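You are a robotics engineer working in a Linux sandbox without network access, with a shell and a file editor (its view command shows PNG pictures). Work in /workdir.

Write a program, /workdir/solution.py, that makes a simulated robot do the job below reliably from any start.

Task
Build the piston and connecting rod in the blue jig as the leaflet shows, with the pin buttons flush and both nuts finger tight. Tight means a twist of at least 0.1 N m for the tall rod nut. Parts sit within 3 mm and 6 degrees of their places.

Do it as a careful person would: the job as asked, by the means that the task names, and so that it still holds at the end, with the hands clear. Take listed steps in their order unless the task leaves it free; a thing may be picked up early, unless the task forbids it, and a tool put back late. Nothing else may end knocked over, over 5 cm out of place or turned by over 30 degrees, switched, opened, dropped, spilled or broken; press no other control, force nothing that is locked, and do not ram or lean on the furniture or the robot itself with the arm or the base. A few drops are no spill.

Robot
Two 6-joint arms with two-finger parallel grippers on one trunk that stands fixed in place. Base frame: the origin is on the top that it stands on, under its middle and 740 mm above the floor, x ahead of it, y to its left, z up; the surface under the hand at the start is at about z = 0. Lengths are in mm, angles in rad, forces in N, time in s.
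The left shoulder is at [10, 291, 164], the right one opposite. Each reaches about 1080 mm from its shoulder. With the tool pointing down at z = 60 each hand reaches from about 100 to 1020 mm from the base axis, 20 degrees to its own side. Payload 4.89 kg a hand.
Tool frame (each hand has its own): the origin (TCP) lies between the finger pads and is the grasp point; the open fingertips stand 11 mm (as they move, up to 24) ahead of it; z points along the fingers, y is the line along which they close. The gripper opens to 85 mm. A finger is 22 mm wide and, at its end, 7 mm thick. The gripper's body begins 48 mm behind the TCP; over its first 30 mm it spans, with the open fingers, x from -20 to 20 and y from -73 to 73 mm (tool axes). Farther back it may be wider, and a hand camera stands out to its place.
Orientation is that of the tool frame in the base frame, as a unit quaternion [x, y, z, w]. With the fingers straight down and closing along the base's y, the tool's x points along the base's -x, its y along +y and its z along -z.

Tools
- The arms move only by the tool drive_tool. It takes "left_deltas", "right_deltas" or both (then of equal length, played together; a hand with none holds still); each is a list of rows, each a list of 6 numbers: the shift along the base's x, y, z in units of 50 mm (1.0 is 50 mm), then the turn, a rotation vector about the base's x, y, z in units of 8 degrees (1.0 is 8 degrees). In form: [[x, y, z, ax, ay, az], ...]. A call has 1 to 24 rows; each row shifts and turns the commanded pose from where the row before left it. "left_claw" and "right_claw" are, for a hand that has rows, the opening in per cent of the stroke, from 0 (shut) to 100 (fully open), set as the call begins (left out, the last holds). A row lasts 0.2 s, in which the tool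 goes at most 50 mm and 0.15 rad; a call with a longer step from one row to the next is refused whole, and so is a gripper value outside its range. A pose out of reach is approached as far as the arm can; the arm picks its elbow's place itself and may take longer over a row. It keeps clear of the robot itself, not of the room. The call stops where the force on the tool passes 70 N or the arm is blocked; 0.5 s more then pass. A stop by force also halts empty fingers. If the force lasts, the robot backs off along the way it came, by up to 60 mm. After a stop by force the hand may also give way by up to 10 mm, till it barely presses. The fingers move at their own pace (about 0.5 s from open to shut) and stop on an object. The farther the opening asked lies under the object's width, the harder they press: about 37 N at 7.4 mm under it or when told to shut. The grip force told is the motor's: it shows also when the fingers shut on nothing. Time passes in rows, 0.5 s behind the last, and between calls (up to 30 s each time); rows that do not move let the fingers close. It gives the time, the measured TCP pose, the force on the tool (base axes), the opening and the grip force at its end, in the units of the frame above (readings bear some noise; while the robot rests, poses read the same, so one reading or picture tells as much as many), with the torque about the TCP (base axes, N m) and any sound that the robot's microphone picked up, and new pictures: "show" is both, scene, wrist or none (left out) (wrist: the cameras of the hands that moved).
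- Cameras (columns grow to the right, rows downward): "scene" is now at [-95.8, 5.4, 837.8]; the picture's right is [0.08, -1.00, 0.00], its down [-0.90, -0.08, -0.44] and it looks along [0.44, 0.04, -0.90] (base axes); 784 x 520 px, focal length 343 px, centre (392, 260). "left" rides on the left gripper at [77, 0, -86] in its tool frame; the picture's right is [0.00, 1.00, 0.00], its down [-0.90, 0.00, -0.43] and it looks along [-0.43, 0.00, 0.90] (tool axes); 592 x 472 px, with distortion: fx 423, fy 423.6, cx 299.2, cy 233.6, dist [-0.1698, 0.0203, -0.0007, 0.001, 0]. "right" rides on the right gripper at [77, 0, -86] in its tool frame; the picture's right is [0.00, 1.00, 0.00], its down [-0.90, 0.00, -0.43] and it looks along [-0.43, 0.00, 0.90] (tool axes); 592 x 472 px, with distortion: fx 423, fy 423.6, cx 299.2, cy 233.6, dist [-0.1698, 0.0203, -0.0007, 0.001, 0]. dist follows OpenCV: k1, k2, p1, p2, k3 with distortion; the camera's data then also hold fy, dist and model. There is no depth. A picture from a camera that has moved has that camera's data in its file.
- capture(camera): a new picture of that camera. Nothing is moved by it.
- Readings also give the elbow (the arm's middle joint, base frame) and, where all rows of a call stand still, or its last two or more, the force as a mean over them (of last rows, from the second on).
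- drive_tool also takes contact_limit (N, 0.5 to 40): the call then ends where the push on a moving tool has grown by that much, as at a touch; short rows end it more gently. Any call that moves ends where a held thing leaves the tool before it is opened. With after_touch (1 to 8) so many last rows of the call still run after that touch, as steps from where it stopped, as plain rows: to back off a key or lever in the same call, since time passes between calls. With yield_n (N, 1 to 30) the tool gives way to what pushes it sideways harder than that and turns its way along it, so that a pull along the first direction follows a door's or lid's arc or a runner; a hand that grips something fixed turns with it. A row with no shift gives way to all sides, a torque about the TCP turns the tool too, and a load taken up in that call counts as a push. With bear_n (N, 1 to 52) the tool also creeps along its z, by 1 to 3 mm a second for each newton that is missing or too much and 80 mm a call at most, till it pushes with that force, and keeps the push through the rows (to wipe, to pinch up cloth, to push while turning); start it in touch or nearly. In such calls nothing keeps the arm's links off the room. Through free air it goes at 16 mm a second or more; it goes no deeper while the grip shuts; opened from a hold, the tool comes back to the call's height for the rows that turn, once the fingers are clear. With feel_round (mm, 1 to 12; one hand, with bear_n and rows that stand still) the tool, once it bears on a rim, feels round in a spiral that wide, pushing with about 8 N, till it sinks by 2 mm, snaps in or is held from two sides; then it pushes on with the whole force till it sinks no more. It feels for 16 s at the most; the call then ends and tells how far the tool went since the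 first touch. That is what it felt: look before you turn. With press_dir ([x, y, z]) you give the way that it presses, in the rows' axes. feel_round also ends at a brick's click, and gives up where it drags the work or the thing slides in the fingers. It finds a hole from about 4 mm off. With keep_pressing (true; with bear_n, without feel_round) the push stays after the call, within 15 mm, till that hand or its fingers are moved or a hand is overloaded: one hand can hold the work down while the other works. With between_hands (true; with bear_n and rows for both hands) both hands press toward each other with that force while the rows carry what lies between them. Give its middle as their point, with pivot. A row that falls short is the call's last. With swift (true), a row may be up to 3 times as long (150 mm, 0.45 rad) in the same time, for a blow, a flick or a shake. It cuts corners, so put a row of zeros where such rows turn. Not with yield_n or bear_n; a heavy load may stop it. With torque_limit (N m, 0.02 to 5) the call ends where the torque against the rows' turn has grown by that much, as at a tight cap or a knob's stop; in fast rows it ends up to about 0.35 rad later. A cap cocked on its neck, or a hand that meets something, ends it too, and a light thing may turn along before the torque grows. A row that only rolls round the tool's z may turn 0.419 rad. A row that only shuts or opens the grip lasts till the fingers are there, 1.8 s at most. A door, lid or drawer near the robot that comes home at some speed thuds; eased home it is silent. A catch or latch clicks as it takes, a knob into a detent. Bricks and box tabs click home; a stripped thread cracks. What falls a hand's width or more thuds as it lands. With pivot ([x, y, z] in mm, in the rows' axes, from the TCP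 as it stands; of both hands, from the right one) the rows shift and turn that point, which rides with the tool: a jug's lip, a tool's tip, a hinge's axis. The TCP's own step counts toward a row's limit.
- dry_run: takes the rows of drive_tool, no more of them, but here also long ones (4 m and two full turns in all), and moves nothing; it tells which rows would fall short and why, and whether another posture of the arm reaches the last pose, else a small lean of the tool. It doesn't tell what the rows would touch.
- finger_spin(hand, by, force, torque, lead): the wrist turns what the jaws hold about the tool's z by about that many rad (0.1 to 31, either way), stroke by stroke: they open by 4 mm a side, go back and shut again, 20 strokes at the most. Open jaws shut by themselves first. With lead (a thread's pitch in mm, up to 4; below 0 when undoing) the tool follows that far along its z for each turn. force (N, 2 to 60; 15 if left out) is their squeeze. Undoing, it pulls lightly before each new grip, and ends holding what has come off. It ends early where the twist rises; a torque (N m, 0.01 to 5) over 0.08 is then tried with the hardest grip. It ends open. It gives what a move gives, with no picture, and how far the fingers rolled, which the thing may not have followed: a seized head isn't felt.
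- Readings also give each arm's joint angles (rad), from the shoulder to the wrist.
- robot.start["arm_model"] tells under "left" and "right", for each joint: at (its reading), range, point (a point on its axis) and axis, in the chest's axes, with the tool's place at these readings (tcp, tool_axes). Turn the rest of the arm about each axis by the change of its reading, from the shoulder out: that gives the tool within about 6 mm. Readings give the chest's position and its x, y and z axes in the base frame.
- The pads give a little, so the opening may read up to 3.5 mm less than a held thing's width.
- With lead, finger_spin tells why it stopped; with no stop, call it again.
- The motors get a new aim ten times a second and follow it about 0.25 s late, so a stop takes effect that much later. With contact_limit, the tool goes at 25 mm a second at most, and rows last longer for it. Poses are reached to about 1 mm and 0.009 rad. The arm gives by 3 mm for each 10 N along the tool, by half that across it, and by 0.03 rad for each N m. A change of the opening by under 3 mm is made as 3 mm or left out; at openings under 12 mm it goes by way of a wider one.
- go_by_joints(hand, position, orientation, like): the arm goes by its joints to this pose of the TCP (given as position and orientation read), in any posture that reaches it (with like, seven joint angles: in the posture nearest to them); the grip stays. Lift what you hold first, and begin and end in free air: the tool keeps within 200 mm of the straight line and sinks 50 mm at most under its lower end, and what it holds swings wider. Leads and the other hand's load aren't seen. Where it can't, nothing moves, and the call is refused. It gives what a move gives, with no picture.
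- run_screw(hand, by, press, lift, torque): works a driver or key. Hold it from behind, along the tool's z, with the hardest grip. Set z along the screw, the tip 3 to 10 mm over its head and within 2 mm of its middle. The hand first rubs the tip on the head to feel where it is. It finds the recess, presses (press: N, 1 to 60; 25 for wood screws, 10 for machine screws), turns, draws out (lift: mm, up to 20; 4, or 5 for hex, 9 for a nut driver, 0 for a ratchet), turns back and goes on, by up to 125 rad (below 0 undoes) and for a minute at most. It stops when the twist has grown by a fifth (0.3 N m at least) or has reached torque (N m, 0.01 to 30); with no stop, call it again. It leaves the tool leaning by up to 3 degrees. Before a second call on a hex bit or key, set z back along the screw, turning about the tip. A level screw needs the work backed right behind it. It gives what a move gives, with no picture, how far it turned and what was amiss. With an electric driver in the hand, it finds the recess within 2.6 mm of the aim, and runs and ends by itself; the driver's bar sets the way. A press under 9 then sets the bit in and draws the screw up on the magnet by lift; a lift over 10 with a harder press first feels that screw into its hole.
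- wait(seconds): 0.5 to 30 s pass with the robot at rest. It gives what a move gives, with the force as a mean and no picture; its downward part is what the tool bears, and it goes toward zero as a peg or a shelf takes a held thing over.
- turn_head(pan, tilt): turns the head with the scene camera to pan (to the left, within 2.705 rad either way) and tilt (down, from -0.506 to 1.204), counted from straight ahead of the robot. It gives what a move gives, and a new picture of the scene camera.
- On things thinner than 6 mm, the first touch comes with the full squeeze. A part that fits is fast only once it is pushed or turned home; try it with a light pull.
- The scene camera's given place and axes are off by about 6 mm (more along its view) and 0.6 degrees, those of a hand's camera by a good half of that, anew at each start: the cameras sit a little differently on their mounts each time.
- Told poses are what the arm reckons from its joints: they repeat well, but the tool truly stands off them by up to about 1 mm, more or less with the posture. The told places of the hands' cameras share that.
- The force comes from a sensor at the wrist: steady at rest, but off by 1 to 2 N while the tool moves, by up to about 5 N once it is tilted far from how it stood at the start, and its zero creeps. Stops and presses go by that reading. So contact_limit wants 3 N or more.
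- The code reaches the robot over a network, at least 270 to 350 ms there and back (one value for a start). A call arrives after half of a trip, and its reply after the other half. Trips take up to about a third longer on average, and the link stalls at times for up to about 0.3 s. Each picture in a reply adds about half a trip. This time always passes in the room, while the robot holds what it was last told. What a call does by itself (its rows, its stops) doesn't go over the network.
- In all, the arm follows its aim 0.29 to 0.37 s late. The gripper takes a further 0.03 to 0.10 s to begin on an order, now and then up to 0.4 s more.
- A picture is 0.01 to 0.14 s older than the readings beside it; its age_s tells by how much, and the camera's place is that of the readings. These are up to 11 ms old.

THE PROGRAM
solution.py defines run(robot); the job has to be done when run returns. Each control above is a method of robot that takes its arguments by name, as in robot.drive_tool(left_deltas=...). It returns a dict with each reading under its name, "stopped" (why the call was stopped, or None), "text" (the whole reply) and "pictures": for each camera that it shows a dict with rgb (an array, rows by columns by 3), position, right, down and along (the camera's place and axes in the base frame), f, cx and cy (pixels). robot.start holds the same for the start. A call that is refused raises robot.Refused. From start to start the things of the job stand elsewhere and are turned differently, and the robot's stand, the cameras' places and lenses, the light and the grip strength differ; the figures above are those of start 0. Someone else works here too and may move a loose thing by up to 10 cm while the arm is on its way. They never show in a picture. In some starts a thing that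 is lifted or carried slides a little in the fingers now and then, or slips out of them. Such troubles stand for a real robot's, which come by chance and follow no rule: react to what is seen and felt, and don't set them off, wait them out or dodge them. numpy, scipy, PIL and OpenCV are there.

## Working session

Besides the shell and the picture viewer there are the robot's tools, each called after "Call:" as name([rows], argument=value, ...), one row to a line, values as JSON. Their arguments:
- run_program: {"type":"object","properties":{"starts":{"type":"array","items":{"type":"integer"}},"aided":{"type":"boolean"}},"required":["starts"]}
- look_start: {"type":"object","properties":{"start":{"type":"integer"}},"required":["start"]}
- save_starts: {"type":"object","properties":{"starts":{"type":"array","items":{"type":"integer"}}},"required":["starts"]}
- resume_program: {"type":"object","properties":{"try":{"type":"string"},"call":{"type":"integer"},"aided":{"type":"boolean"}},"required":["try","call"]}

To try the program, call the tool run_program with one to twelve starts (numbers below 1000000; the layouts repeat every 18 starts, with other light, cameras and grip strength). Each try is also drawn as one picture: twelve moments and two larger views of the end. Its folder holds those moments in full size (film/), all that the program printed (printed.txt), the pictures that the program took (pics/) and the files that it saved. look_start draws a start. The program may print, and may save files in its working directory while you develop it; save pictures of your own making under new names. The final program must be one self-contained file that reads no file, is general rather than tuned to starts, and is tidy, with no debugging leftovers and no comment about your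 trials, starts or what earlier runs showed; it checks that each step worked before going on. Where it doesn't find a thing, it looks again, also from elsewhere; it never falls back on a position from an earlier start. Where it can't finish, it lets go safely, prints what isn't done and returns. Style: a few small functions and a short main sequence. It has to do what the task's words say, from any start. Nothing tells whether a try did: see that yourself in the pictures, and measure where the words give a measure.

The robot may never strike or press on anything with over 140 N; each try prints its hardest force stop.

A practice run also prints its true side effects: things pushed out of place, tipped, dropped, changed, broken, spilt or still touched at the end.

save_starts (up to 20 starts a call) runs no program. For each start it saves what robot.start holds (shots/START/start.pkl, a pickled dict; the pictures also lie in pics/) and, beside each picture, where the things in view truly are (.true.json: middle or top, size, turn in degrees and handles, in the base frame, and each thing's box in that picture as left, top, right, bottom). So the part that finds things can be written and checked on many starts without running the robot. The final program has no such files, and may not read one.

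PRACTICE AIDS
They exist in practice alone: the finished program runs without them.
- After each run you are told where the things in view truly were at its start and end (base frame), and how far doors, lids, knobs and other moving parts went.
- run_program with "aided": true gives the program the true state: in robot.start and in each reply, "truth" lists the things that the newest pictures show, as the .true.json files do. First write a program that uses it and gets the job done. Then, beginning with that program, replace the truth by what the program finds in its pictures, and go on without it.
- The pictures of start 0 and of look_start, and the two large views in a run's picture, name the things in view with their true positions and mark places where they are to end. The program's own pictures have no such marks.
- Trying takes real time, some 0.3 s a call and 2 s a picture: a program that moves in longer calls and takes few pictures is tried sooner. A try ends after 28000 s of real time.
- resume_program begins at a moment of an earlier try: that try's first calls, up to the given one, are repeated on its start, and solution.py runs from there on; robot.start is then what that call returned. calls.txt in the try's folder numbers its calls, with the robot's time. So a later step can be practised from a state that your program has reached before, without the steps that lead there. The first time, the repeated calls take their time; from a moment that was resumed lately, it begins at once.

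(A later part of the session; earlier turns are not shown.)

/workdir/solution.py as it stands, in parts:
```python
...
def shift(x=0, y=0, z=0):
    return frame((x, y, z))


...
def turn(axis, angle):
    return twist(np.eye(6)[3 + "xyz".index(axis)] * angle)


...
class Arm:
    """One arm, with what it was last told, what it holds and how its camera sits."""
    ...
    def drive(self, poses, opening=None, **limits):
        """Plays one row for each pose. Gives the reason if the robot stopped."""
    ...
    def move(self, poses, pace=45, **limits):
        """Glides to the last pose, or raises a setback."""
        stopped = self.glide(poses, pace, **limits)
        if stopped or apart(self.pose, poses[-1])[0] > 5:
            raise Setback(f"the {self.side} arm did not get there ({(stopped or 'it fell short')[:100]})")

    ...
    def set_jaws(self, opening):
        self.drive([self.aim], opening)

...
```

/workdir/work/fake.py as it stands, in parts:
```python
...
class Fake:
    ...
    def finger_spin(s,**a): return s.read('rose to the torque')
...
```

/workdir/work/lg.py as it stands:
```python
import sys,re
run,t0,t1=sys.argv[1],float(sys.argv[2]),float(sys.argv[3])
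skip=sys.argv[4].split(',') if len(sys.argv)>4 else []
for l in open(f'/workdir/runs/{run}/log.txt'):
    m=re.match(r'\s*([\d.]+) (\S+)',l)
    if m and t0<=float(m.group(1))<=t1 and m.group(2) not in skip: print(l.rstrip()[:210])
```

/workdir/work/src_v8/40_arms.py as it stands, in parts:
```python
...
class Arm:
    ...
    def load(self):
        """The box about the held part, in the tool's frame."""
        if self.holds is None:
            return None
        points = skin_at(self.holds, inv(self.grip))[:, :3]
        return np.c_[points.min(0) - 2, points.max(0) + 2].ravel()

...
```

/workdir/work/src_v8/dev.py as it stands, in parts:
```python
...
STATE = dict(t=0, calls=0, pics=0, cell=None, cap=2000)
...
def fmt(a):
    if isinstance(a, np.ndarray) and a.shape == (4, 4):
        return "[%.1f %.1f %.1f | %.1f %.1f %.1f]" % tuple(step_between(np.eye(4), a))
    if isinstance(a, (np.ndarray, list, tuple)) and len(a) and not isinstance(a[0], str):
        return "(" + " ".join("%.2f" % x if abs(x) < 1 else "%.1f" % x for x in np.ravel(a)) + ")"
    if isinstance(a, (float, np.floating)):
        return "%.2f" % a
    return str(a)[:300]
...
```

```bash
cd /workdir; python3 work/lg.py 032_start74 300 2000 fault,sighted,brass,press,locate,evidence,pic,confirm,centred,tumbled,inspect,in,feed | cut -c1-135 | head -90
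```

```text
 311.6 draw out 17.18 [0.2 -0.4 0.3 | 0.0 0.0 -0.1] (-1.3 0.30 -0.10)
 315.7 STOP right [262.0 -232.9 159.0 | 123.5 -119.4 -30.7] stopped in row 3 (right hand): the held thing left the tool; the commanded 
 315.7 SOUND ['thud']
 315.7 SETBACK the right arm did not get there (stopped in row 3 (right hand): the held thing left the tool; the commanded pose is now 
 335.9 closely first button [171.6 -244.4 8.1 | -10.3 -15.9 113.0] 0.57
 356.5 take first button right [-0.0 -4.8 21.4 | -105.7 -105.7 -35.9] 28 8.50 (21.5 21.5)
 385.5 SETBACK the first button could not be brought to its seat
 402.0 closely first button [336.5 12.7 8.3 | -10.0 -16.3 115.7] 0.73
 412.1 take first button right [-0.0 -12.6 17.6 | -119.3 119.3 15.7] 28 8.50 (1.0 15.0)
 436.5 take second button left [-0.0 -12.6 17.6 | -119.3 119.3 15.7] 28 8.50 (19.0 15.0)
 446.1 draw out 18.26 [0.3 -0.0 0.2 | 0.0 0.0 -0.0] (-1.1 -0.60 1.2)
 484.8 SETBACK the first button is not in its place
 504.4 closely first button [168.0 -55.3 8.1 | -1.4 -24.2 171.9] 0.56
 517.5 take first button right [-0.0 -12.6 17.6 | -119.3 119.3 15.7] 28 8.50 (1.0 15.0)
 579.1 SETBACK the first button is not in its place
 600.4 closely first button [212.7 -65.6 0.4 | 69.6 72.5 65.7] 0.58
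 621.9 take first button right [11.6 33.4 4.8 | 91.1 -29.4 6.0] 21.70 67 (18.6 55.0)
 633.9 SETBACK the fingers missed the first button
 652.3 closely first button [192.4 -66.0 8.1 | -7.0 19.6 -139.3] 0.56
 671.3 STOP left [356.3 -17.5 53.4 | 46.6 -173.9 0.4] stopped in row 1 (left hand): the held thing left the tool; the commanded pose is
 671.3 SETBACK the left arm did not get there (stopped in row 1 (left hand): the held thing left the tool; the commanded pose is now th
 690.2 take first button left [-7.5 -12.5 18.0 | -111.4 105.7 -7.3] 21 43.50 (21.7 1.00)
 716.9 SETBACK the first button could not be brought to its seat
 732.1 closely first button [325.4 -2.4 9.6 | 25.5 26.6 -150.1] 0.69
 745.9 take first button right [-6.7 -12.6 16.2 | -111.4 105.7 -7.3] 28 8.50 (0.87 15.0)
 775.1 closely second button [372.7 -3.5 0.0 | 89.8 -7.6 -7.6] 0.39
 799.0 take second button left [14.5 -14.8 -6.0 | -83.1 -0.0 34.4] 28 8.50 (12.4 51.5)
 831.7 SETBACK the second button could not be brought to its seat
 858.3 closely second button [329.8 61.5 8.5 | -9.4 -111.8 16.4] 0.60
 865.0 take second button left [16.2 -12.6 -6.7 | 42.7 -63.7 -86.7] 28 8.50 (1.00 15.0)
 973.4 ===== lower shell cpu 169.40 MB 113 565 04:18
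 998.8 take lower shell left [-14.5 0.0 6.4 | 0.0 165.0 -0.0] 39.20 24.32 (15.0 15.0)
1034.2 ===== gauge cpu 175.94 MB 114 565 04:19
1046.3 take gauge left [-4.9 0.0 18.4 | 178.5 0.0 23.5] 40 0 (15.0 7.5)
1073.8 ===== upper shell cpu 178.61 MB 115 565 04:20
1087.7 take upper shell left [5.7 -0.0 -41.1 | 0.0 -15.0 -0.0] 39.20 20.40 (15.0 15.0)
1111.5 STOP left [222.5 120.3 288.1 | -155.5 -75.6 18.6] stopped in row 14 (left hand): the held thing left the tool; the commanded pos
1111.5 SOUND ['thud']
1111.5 SETBACK the left arm did not get there (stopped in row 14 (left hand): the held thing left the tool; the commanded pose is now t
1130.7 closely upper shell [214.7 142.6 0.0 | -160.0 -82.5 0.0] 0.48
1153.6 take upper shell left [0.0 0.0 -41.9 | -0.0 -0.0 180.0] 39.20 20.40 (22.8 0.00)
1177.5 ===== cap cpu 199.12 MB 115 565 04:23
1188.7 take cap left [-5.3 0.0 50.6 | 178.5 0.0 23.5] 34 18 (15.0 15.0)
1204.7 SOUND ['thud']
1206.1 DROPPED cap [182.0 172.0 289.7 | -134.6 -104.3 -16.3]
1206.1 SETBACK dropped on purpose
1223.4 closely cap [182.1 176.0 0.0 | 0.0 -0.0 76.5] 0.72
1235.5 take cap left [-0.0 0.0 51.3 | 180.0 0.0 0.0] 34 18 (0.00 0.00)
1260.5 ===== first nut cpu 212.73 MB 115 565 04:24
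1277.0 take first nut left [3.5 -6.1 32.0 | -155.9 90.0 0.0] 27 17.50 (0.00 0.00)
1327.4 nut height [-0.1 0.1 7.5 | -0.0 -0.0 31.2] 0.84
1402.5 spin [-0.1 -0.1 0.1 | 0.4 -0.0 59.7] 1 5]; fingers rolled: 1.047; strokes: 1
1411.5 spin [-0.0 -0.2 0.5 | 0.0 -0.1 60.1] 1 5]; fingers rolled: 1.047; strokes: 1
1420.9 spin [0.3 -0.0 0.1 | -0.1 0.1 60.1] 1 5]; fingers rolled: 1.047; strokes: 1
1430.0 spin [-0.0 -0.2 0.4 | 0.1 0.0 59.9] 1 5]; fingers rolled: 1.047; strokes: 1
1439.3 spin [0.0 -0.5 -0.1 | -0.0 0.1 30.6] 2 5]; fingers rolled: 1.047; strokes: 2
1456.1 spin [0.5 -1.5 -0.1 | 0.2 -0.1 119.9] 2 5]; fingers rolled: 2.094; strokes: 2
1469.0 spin [0.8 -1.0 0.1 | 0.1 0.2 120.0] 2 5]; fingers rolled: 2.094; strokes: 2
1482.1 spin [-0.5 -0.4 0.5 | 0.3 -0.1 119.9] 2 5]; fingers rolled: 2.094; strokes: 2
1494.7 spin [-0.4 -0.5 0.8 | 0.2 0.3 120.0] 2 5]; fingers rolled: 2.094; strokes: 2
1507.4 spin [0.5 0.1 0.0 | -0.1 -0.2 120.2] 2 5]; fingers rolled: 2.094; strokes: 2
1520.4 spin [0.7 -0.1 0.2 | 0.2 -0.4 119.8] 2 5]; fingers rolled: 2.094; strokes: 2
1533.4 spin [0.2 -1.2 0.4 | 0.1 0.2 120.1] 2 5]; fingers rolled: 2.094; strokes: 2
1548.8 nut height [-0.1 -0.2 0.0 | 0.0 -0.1 40.6] 0.78
1554.5 nut height [-0.1 -0.0 -0.3 | -0.0 -0.0 41.3] 0.79
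1561.9 spin [0.0 -0.8 0.3 | -0.1 0.1 59.7] 1 5]; fingers rolled: 1.047; strokes: 1
1571.6 spin [-0.5 -1.4 0.6 | 0.1 -0.2 59.9] 1 5]; fingers rolled: 1.047; strokes: 1
1581.2 spin [0.0 -1.7 -0.2 | -0.1 0.1 60.3] 1 5]; fingers rolled: 1.047; strokes: 1
1591.0 spin [0.3 -1.2 0.1 | 0.2 -0.2 59.9] 1 5]; fingers rolled: 1.047; strokes: 1
1601.0 spin [-0.0 -1.5 0.0 | 0.3 0.1 59.9] 1 5]; fingers rolled: 1.047; strokes: 1
1610.9 spin [-0.2 -0.8 0.3 | 0.1 0.0 60.1] 1 5]; fingers rolled: 1.047; strokes: 1
1620.7 spin [0.6 -0.5 -0.2 | 0.2 0.3 60.1] 1 5]; fingers rolled: 1.047; strokes: 1
1630.6 spin [0.6 -0.8 -0.2 | -0.1 0.1 60.1] 1 5]; fingers rolled: 1.047; strokes: 1
1640.6 spin [0.1 -1.2 0.1 | -0.2 0.2 60.1] 1 5]; fingers rolled: 1.047; strokes: 1
1650.6 spin [0.3 -0.7 0.1 | -0.1 -0.4 59.5] 1 5]; fingers rolled: 1.047; strokes: 1
1660.5 spin [0.1 -0.9 0.1 | 0.5 0.0 60.1] 1 5]; fingers rolled: 1.047; strokes: 1
1670.5 spin [-0.4 -0.4 0.4 | -0.2 0.2 60.1] 1 5]; fingers rolled: 1.047; strokes: 1
1682.9 nut height [0.0 -0.1 -0.0 | -0.0 -0.0 33.9] 0.83
1689.5 nut height [-0.1 -0.2 0.4 | 0.0 -0.0 38.9] 0.82
1698.2 spin [0.3 -1.0 -0.4 | -0.3 -0.1 59.9] 1 5]; fingers rolled: 1.047; strokes: 1
1707.9 spin [0.3 -1.3 -0.2 | 0.5 0.1 59.6] 1 5]; fingers rolled: 1.047; strokes: 1
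1717.9 spin [0.5 -1.0 -0.3 | -0.1 0.3 60.3] 1 5]; fingers rolled: 1.047; strokes: 1
1727.5 spin [0.7 -0.9 0.0 | -0.1 -0.1 60.1] 1 5]; fingers rolled: 1.047; strokes: 1
1737.5 spin [-0.0 -1.4 -0.2 | 0.5 0.1 60.0] 1 5]; fingers rolled: 1.047; strokes: 1
1747.2 spin [0.5 -0.5 0.0 | -0.2 0.3 60.0] 1 5]; fingers rolled: 1.047; strokes: 1
1757.2 spin [0.5 -1.1 -0.1 | -0.1 -0.1 59.9] 1 5]; fingers rolled: 1.047; strokes: 1
1766.9 spin [0.3 -0.6 0.1 | 0.3 -0.1 60.0] 1 5]; fingers rolled: 1.047; strokes: 1
1776.9 spin [-0.2 -1.7 0.2 | 0.0 -0.0 59.8] 1 5]; fingers rolled: 1.047; strokes: 1
1786.9 spin [-0.1 -1.6 0.3 | 0.3 0.1 60.1] 1 5]; fingers rolled: 1.047; strokes: 1
1796.9 spin [0.3 -0.9 0.0 | -0.2 0.2 59.9] 1 5]; fingers rolled: 1.047; strokes: 1
```

```bash
cd /workdir; cat runs/032_start74/printed.txt | tail -5 | cut -c1-200; for r in 72 77 78 84 86 87 79; do echo "== $r"; grep -E " spin |nut height" runs/032_start$r/log.txt | sed -E 's/ +/ /g; s/\[[^|]*\| \S+ \S+ (\S+)\] [0-9] .*fingers rolled: ([0-9.]+); strokes: ([0-9]+)/\1 r\2 s\3/; s/nut height \[\S+ \S+ (\S+) \| \S+ \S+ (\S+)\].*/H\1 y\2/; s/^ ?[0-9.]+ (spin )?//' | tr '\n' ';' | cut -c1-700; echo; done; grep -E "spin" runs/032_start72/log.txt | sed -n 3,6p | cut -c1-400
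```

```text
    ~~~~~^^^^^^^^^^^^^^^^^^^^^
  File "solution.py", line 2084, in watch
    note("TIME CAP"); raise RuntimeError("time cap")
                      ^^^^^^^^^^^^^^^^^^^^^^^^^^^^^^
RuntimeError: time cap
== 72
H8.0 y34.2;60.1 r1.047 s1;60.1 r1.047 s1;18.4 r0.157 s2; stopped: the twist at the wrist rose to the torque asked for;H0.9 y14.9;H6.7 y32.7;60.3 r1.047 s1;59.6 r1.047 s1;60.5 r1.047 s1;59.6 r1.047 s1;60.3 r1.047 s1;59.9 r1.047 s1;60.1 r1.047 s1;59.9 r1.047 s1;19.3 r0.157 s2; stopped: the twist at the wrist rose to the torque asked for;H0.6 y13.7;

== 77
H7.2 y34.3;60.3 r1.047 s1;60.0 r1.047 s1;60.1 r1.047 s1;60.0 r1.047 s1;15.2 r0.017 s2; stopped: the twist at the wrist rose to the torque asked for;H-0.2 y15.8;H8.2 y31.7;17.0 r0.175 s2; stopped: the twist at the wrist rose to the torque asked for;H0.2 y14.3;

== 78
H7.2 y31.8;59.8 r1.047 s1;60.1 r1.047 s1;60.1 r1.047 s1;60.1 r1.047 s1;16.6 r0.14 s2; stopped: the twist at the wrist rose to the torque asked for;H0.7 y15.8;H6.9 y31.8;60.2 r1.047 s1;59.7 r1.047 s1;60.1 r1.047 s1;59.7 r1.047 s1;60.1 r1.047 s1;60.0 r1.047 s1;60.0 r1.047 s1;60.4 r1.047 s1;59.6 r1.047 s1;20.2 r0.14 s2; stopped: the twist at the wrist rose to the torque asked for;H0.5 y7.1;

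== 84
H7.9 y31.0;60.2 r1.047 s1;59.8 r1.047 s1;59.9 r1.047 s1;60.0 r1.047 s1;16.4 r0.122 s2; stopped: the twist at the wrist rose to the torque asked for;H0.8 y14.6;H7.6 y36.8;60.1 r1.047 s1;60.2 r1.047 s1;59.7 r1.047 s1;60.1 r1.047 s1;9.3 r0.646 s2; stopped: the twist at the wrist rose to the torque asked for;H0.6 y43.4;

== 86
H7.7 y29.6;59.9 r1.047 s1;59.9 r1.047 s1;60.2 r1.047 s1;60.0 r1.047 s1;31.4 r0.314 s2; stopped: the twist at the wrist rose to the torque asked for;H1.2 y-0.8;H8.4 y31.0;18.0 r0.14 s2; stopped: the twist at the wrist rose to the torque asked for;H0.5 y14.3;

== 87
H7.3 y17.5;60.3 r1.047 s1;59.8 r1.047 s1;59.9 r1.047 s1;60.0 r1.047 s1;60.0 r1.047 s1;18.4 r0.157 s2; stopped: the twist at the wrist rose to the torque asked for;H-0.4 y12.5;H8.2 y31.1;16.8 r0.157 s2; stopped: the twist at the wrist rose to the torque asked for;H0.7 y14.0;

== 79
H8.1 y28.0;17.5 r0.14 s2; stopped: the twist at the wrist rose to the torque asked for;H-0.0 y13.6;

 725.0 spin [0.3 1.5 -0.8 | -0.2 0.2 18.4] 2 84]; fingers rolled: 0.157; strokes: 2; stopped: the twist at the wrist rose to the torque asked for
1026.9 spin [-0.3 1.0 -0.1 | 0.1 0.0 60.3] 1 84]; fingers rolled: 1.047; strokes: 1
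1035.9 spin [-0.0 0.4 0.3 | -0.1 0.2 59.6] 1 84]; fingers rolled: 1.047; strokes: 1
1044.6 spin [-0.5 1.4 0.6 | -0.1 -0.3 60.5] 1 84]; fingers rolled: 1.047; strokes: 1
```

```bash
cd /workdir; awk '$1>=1395 && $1<=1485' runs/032_start74/moves.txt | cut -c1-140; ls runs/032_start74/
```

```text
1396.0 left n15 [207.8 69.7 205.8 | -173.7 -46.2 -0.0] miss (0.23 -0.09 -0.25 0.22 0.06 -0.13) F (0.00 0.00 0.20) w 12.8 {'torque_limit': 0.
1400.1 left n15 [207.8 70.4 206.2 | 126.8 -127.6 -0.2] miss (0.23 0.61 -0.68 -0.00 0.16 -0.25) F (-0.10 0.50 0.40) w 17.2   BORE pis 0.4 pin
1402.5 left n7 [207.7 70.0 205.8 | -46.6 173.6 -0.5] miss (0.13 0.21 -0.25 -0.27 -0.31 0.09) F (0.30 0.60 0.10) w 17.2   BORE pis 0.4 pin 0.
1411.5 left n8 [207.7 69.7 205.7 | -46.4 173.8 0.2] miss (0.13 -0.09 -0.35 0.14 -0.08 -0.02) F (-0.90 0.60 -0.20) w 21.6   BORE pis 0.4 pin 
1420.9 left n8 [207.3 69.3 206.0 | 46.2 -173.7 -0.0] miss (-0.27 -0.49 -0.05 -0.06 0.22 -0.13) F (-0.10 0.40 -0.10) w 21.6   BORE pis 0.4 pi
1430.0 left n8 [207.4 69.6 205.8 | 46.3 -173.9 0.2] miss (-0.17 -0.19 -0.25 -0.11 -0.03 -0.13) F (0.20 0.70 -0.10) w 21.6   BORE pis 0.4 pin
1439.3 left n8 [207.7 69.5 206.3 | 46.1 -174.0 0.2] miss (0.13 -0.29 0.25 -0.11 -0.03 -0.27) F (0.20 0.40 0.00) w 21.6   BORE pis 0.4 pin 0.
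1456.1 left n4 [207.1 69.2 206.0 | 46.4 -173.8 -0.0] miss (-0.47 -0.59 -0.05 -0.03 0.11 -0.02) F (-0.20 0.70 0.40) w 21.2   BORE pis 0.4 pin
1469.0 left n15 [207.7 70.2 205.5 | 46.2 -173.8 -0.2] miss (0.13 0.41 -0.55 0.08 0.14 -0.13) F (-0.20 -0.10 0.10) w 22.5   BORE pis 0.4 pin 
1482.1 left n15 [207.1 69.7 205.4 | 46.4 -173.9 -0.2] miss (-0.47 -0.09 -0.65 0.11 0.03 -0.02) F (0.30 0.80 0.20) w 22.5   BORE pis 0.4 pin 
calls.txt
film
film.png
log.txt
moves.txt
pics
printed.txt
solution.py
state04.pkl
state05.pkl
state06.pkl
state07.pkl
state08.pkl
state09.pkl
state10.pkl
state11.pkl
state12.pkl
state13.pkl
views
```

```bash
cd /workdir; awk '$2>=1396 && $2<=1445' runs/032_start74/calls.txt; cat work/exp15.py | head -40; cat src/build.sh; ls -la runs/032_start74/views | tail -12 | head -3; grep -n "pic" runs/032_start74/log.txt | awk '$2>1300' | head -3
```

```text
670 1396.0 s drive_tool
671 1400.1 s drive_tool
672 1402.5 s drive_tool
673 1409.0 s finger_spin
674 1411.5 s drive_tool
675 1418.3 s finger_spin
676 1420.9 s drive_tool
677 1427.4 s finger_spin
678 1430.0 s drive_tool
679 1436.8 s finger_spin
680 1439.3 s drive_tool

def truths(cell, reply):
    J = inv(cell.things["jig"]); out = []
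    for t in reply.get("truth") or []:
        if t["name"] in ("new piston", "gudgeon pin", "pin button") and "centre" in t:
            c = apply(J, t["centre"])
            if abs(c[0]) < 150 and abs(c[1]) < 150:
                out.append("%s(%.0f %.0f %.0f t%s y%d)" % (t["name"][-3:], *c, t["tilt"], t["yaw"]))
    return " ".join(out)

def run(robot):
    cell = Cell(robot); resumed(cell, [0] * 13); STATE["cap"] = 1e9
    for a in cell.arms:
        a.aim, a.opening = a.pose, a.width
    arm = arm_beside(cell, -1); other = cell.other(arm); J = cell.things["jig"][:3, :3]
    ref = arm.pose; arm.opening = 0
    def at(dx, dy, dz):
        return frame(J @ (dx, dy, dz)) @ ref
    def say(tag):
        r = robot.capture(camera=arm.side)
        print(tag, fmt(J.T @ step_between(ref, arm.pose)[:3]), "F", fmt(J.T @ arm.reading[arm.side + "_force"]), "w", arm.width, truths(cell, r))
    say("start")
    exec(VARIANT)
#!/bin/sh
# usage: build.sh dev [state.pkl to resume from] | final
cd /workdir/src
if [ "$1" = final ]; then cat [1-9]*.py | grep -v '# dev$' > ../solution.py
else cat [1-9]*.py dev.py > ../solution.py
  [ -n "$2" ] && python3 -c "print('RESUME =', repr(open('/workdir/$2','rb').read()))" >> ../solution.py
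fi
cd ..; python3 -c "import solution" && wc -l solution.py
-rw-r--r-- 1 agent agent 5707 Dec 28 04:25 100.pkl
-rw-r--r-- 1 agent agent 5790 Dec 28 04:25 101.pkl
-rw-r--r-- 1 agent agent 5779 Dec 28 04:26 102.pkl
236:1023.0 pic 81 left TRUE-belief (-0.57 0.07 -1.9) tilt 1 yaw 91.00
240:1034.2 pic 82 left lshell(178 70 139 t3)
245:1046.3 pic 83 left piston 0 t0 on pin 0 t3 button -19 t90
```

```bash
cd /workdir; cp solution.py work/sol_032.py; cat src/[1-9]*.py src/dev.py > work/lib_now.py; cat > work/exp16.py <<'E'

def run(robot):
    STATE["cap"] = 1e9
    arm = Arm(robot, "left"); start = arm.pose
    tq = lambda: arm.reading["left_ft_torque"][2]
    print("zero", tq(), arm.width)
    seen = 0
    for k in range(10):
        zero = tq(); arm.set_jaws(0)
        out = ["%.0f/%.1f G%.0f" % (1000 * (tq() - zero), arm.width, arm.reading["left_grip_force"])]
        n = 3 if k < 4 else 12; peak = 0
        for i in range(1, n + 1):
            arm.drive([start @ turn("z", 60 * i / n)])
            arm.aim = start @ turn("z", 60 * i / n)
            out.append("%.0f/%.1f" % (1000 * (tq() - zero), arm.width)); peak = max(peak, abs(tq() - zero))
        print(k, " ".join(out))
        arm.set_jaws(21); arm.move([start])
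        seen += peak > 0.1
        if seen == 3: break
    for tq_ in (0.12, 0.15):
        for yaw in (0, 15, 30, 45):
            arm.move([start @ turn("z", yaw)])
            r = arm.reading = robot.finger_spin(hand="left", by=1.2, force=20, torque=tq_, lead=1.25)
            arm.aim, arm.opening = arm.pose, arm.width
            print(tq_, yaw, fmt(inv(start) @ arm.pose), r["text"].split("head pan")[-1][20:].replace("\n", "; ")[:120])
    arm.move([start]); arm.move([shift(z=40) @ start])
E
cat work/lib_now.py work/exp16.py > solution.py
```

```text
(no output)
```

Call:
resume_program(try="032_start74", call=672, aided=true)

```text
start 74: the program ran to its end; ended at 1637 s after 87 calls; force stops 0; side effects: none; picture: runs/033_start74/film.png
truly, at the start (base frame, mm): new piston middle [304.0, -27.0, 24.0], turned -26.0 degrees; connecting rod middle [163.0, -109.0, 80.0], turned 79.0 degrees; gudgeon pin middle [290.0, -243.0, 38.0], turned 95.0 degrees; bearing shell middle [207.0, 325.0, 32.0], turned 77.0 degrees; crankpin gauge middle [194.0, 266.0, 44.0], turned 77.0 degrees; bearing shell middle [219.0, 378.0, 24.0], turned 77.0 degrees; rod cap middle [180.0, 187.0, 18.0], turned 173.0 degrees; tall rod nut middle [46.0, 80.0, 8.0], turned 29.0 degrees; tall rod nut middle [260.0, 265.0, 20.0], turned 40.0 degrees; blue tappet holder middle [225.0, 832.0, 8.0], turned 90.0 degrees
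truly, at the end (base frame, mm): new piston middle [178.0, 70.0, 60.0], turned -90.0 degrees; connecting rod middle [178.0, 70.0, 117.0], turned 89.0 degrees; bearing shell middle [179.0, 70.0, 162.0], turned 89.0 degrees; rod cap middle [177.0, 70.0, 169.0], turned 89.0 degrees; tall rod nut middle [46.0, 80.0, 8.0], turned 29.0 degrees; tall rod nut middle [206.0, 70.0, 178.0], turned 11.0 degrees; rod rack middle [163.0, -109.0, 51.0], turned 79.0 degrees; bearing board middle [250.0, 310.0, 24.0], turned 77.0 degrees; pin board middle [264.0, -245.0, 24.0], turned 95.0 degrees; leaflet middle [-180.0, 29.0, 133.0], turned 95.0 degrees
zero 0.01 17.2
0 0/12.8 G20 10/12.8 20/12.8 10/12.8
1 -10/12.8 G20 20/12.8 10/12.8 20/12.8
2 10/12.8 G20 20/12.8 20/12.8 20/12.8
3 10/12.8 G20 20/12.8 10/12.8 10/12.8
4 0/12.8 G20 10/12.8 10/12.8 0/12.8 -10/12.8 30/12.8 60/12.8 90/12.8 120/12.8 150/13.2 160/13.7 150/14.1 100/14.5
5 30/14.5 G20 110/14.7 110/14.7 90/14.7 40/14.7 20/14.7 0/14.5 -40/14.1 -80/13.7 90/12.8 190/13.7 160/14.1 140/14.5
6 20/14.5 G20 140/14.7 120/14.7 80/14.7 50/14.7 10/14.7 10/14.5 -20/14.1 -40/13.7 10/13.2 190/13.2 150/14.1 150/14.5
0.12 0 [0.6 -0.3 0.0 | 0.2 -0.2 43.6] 5]; fingers rolled: 1.204; strokes: 2
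0.12 15 [0.8 -0.2 0.5 | 0.1 0.3 48.5] 5]; fingers rolled: 0.942; strokes: 2; stopped: the twist at the wrist rose to the torque asked for
0.12 30 [0.2 -0.1 -0.2 | 0.3 -0.2 48.8] 5]; fingers rolled: 0.314; strokes: 2; stopped: the twist at the wrist rose to the torque asked for
0.12 45 [0.6 -0.4 -0.2 | 0.0 0.0 49.1] 5]; fingers rolled: 0.0; strokes: 2; stopped: the twist at the wrist rose to the torque asked for
0.15 0 [1.1 -1.2 -0.3 | 0.1 0.3 45.6] 5]; fingers rolled: 1.204; strokes: 2
0.15 15 [0.2 -0.3 0.1 | 0.4 0.2 49.5] 5]; fingers rolled: 0.925; strokes: 2; stopped: the twist at the wrist rose to the torque asked for
0.15 30 [0.4 -0.2 0.1 | -0.2 0.4 100.5] 5]; fingers rolled: 1.204; strokes: 2
0.15 45 [0.4 -0.6 0.4 | 0.0 -0.2 111.6] 5]; fingers rolled: 0.977; strokes: 4; stopped: the twist at the wrist rose to the torque asked for
```

```bash
cd /workdir
cat > work/t_gauge.py <<'E'
import pickle,glob,sys,numpy as np
for r in sys.argv[1:]:
    out=[];last=None
    for f in sorted(glob.glob(f'/workdir/runs/{r}/views/*.pkl')):
        d=pickle.load(open(f,'rb'))
        if 'jig' not in d['things']: continue
        J=d['things']['jig']
        for t in d['truth']:
            if t['name']=='crankpin gauge' and 'centre' in t and t['centre'][2]>140 and d['holds']!='gauge':
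                c=(np.linalg.inv(J)@np.r_[t['centre'],1])
                s='%.0f'%c[1]
                if s!=last or len(d['built'])!=nb: out.append('%s:b%d:%s'%(f[-7:-4],len(d['built']),s))
                last=s; nb=len(d['built'])
    print(r,' '.join(out))
E
python3 work/t_gauge.py $(ls runs | grep -E "^03[0-2]"); python3 work/lg.py 032_start74 1046 1180 fault,brass,press,locate,evidence,confirm,centred,tumbled | cut -c1-135 | grep -v -E "^ *[0-9.]+ pic [0-9]+ (left|right) *$"
```

```text
030_start67 
031_start67 
032_start72 041:b6:2 042:b7:2 044:b7:1 045:b8:1 048:b9:1 055:b10:1 056:b10:2 059:b9:2 066:b10:2 072:b11:2
032_start73 
032_start74 085:b6:0 086:b7:0 093:b8:0 100:b9:0 103:b10:0 104:b10:1 106:b10:2 108:b10:4 110:b10:8
032_start75 
032_start77 071:b6:-1 072:b7:-1 079:b8:-1 092:b9:-1 094:b9:-0 095:b10:-0 096:b10:-1 102:b11:-1
032_start78 055:b6:1 056:b7:1 059:b8:1 062:b9:1 065:b10:1 072:b11:1
032_start79 074:b6:-1 075:b7:-1 078:b8:-1 081:b9:-1 083:b9:-0 084:b10:-0
032_start80 
032_start84 048:b6:-0 049:b7:-0 052:b8:-0 064:b9:-0 067:b10:-0 072:b9:-0 084:b10:-0 100:b11:-0
032_start86 043:b6:-1 044:b7:-1 047:b8:-1 059:b9:-1 062:b10:-1 073:b11:-1
032_start87 072:b6:1 073:b7:1 075:b7:0 076:b8:0 078:b8:1 079:b9:1 082:b10:1 111:b11:1
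032_start89 069:b6:1 070:b7:1 073:b8:1 082:b8:-1 083:b8:-0 131:b8:1 132:b9:1
1046.3 take gauge left [-4.9 0.0 18.4 | 178.5 0.0 23.5] 40 0 (15.0 7.5)
1046.3 pic 83 left piston 0 t0 on pin 0 t3 button -19 t90
1062.9 pic 84 left TRUE-belief (-0.21 -0.35 -1.5) tilt 22 yaw 90.00
1062.9 in hand gauge (6.3 -0.02 -7.4 -0.13 -0.20 0.09) -> (0.10 -0.03 -1.1) 0.83
1062.9 sighted jig [0.3 0.3 0.1 | -0.0 0.0 -0.1] 0.64
1069.9 feed gauge (0.00 0.00 0.00) -0.80 (0.00 0.80 -1.4) BORE pis 0.4 pin 0.4 but -18.6
1073.8 pic 85 left ggauge(178 70 150 t23)
1073.8 sighted jig [0.5 0.3 0.3 | -0.0 0.0 -0.1] 0.67
1073.8 inspect gauge [-0.3 0.3 0.0 | -0.4 -0.0 -0.0] 0.58 0.49
1073.8 ===== upper shell cpu 178.61 MB 115 565 04:20
1087.7 take upper shell left [5.7 -0.0 -41.1 | 0.0 -15.0 -0.0] 39.20 20.40 (15.0 15.0)
1087.7 pic 86 left piston 0 t0 on pin 0 t3 button -19 t90
1111.5 STOP left [222.5 120.3 288.1 | -155.5 -75.6 18.6] stopped in row 14 (left hand): the held thing left the tool; the commanded pos
1111.5 SOUND ['thud']
1111.5 SETBACK the left arm did not get there (stopped in row 14 (left hand): the held thing left the tool; the commanded pose is now t
1117.6 pic 87 left ushell(214 143 17 t166)
1123.0 pic 88 left ushell(214 143 17 t166)
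1130.7 pic 89 left ushell(214 143 17 t166)
1130.7 closely upper shell [214.7 142.6 0.0 | -160.0 -82.5 0.0] 0.48
1153.6 take upper shell left [0.0 0.0 -41.9 | -0.0 -0.0 180.0] 39.20 20.40 (22.8 0.00)
1153.6 pic 90 left piston 0 t0 on pin 0 t3 button -19 t90 button 19 t90
1166.6 pic 91 left TRUE-belief (0.59 0.01 3.9) tilt 171 yaw 90.00
1166.6 in hand upper shell (1.4 0.00 -8.6 0.02 -0.23 -0.03) -> (0.20 -0.00 -10.5) 0.50
1166.6 sighted jig [-0.2 0.3 -0.0 | 0.0 -0.0 -0.2] 0.75
1173.3 feed upper shell (0.00 0.00 0.00) -7.95 (-2.4 0.10 1.3) BORE pis 0.4 pin 0.4 but -18.6
1177.5 pic 92 left ushell(179 70 162 t177)
1177.5 sighted jig [-0.3 0.4 0.1 | 0.0 0.0 -0.1] 0.75
1177.5 inspect upper shell [-0.1 -0.4 0.1 | 1.2 0.4 0.3] 0.65 0.71
1177.5 ===== cap cpu 199.12 MB 115 565 04:23
```

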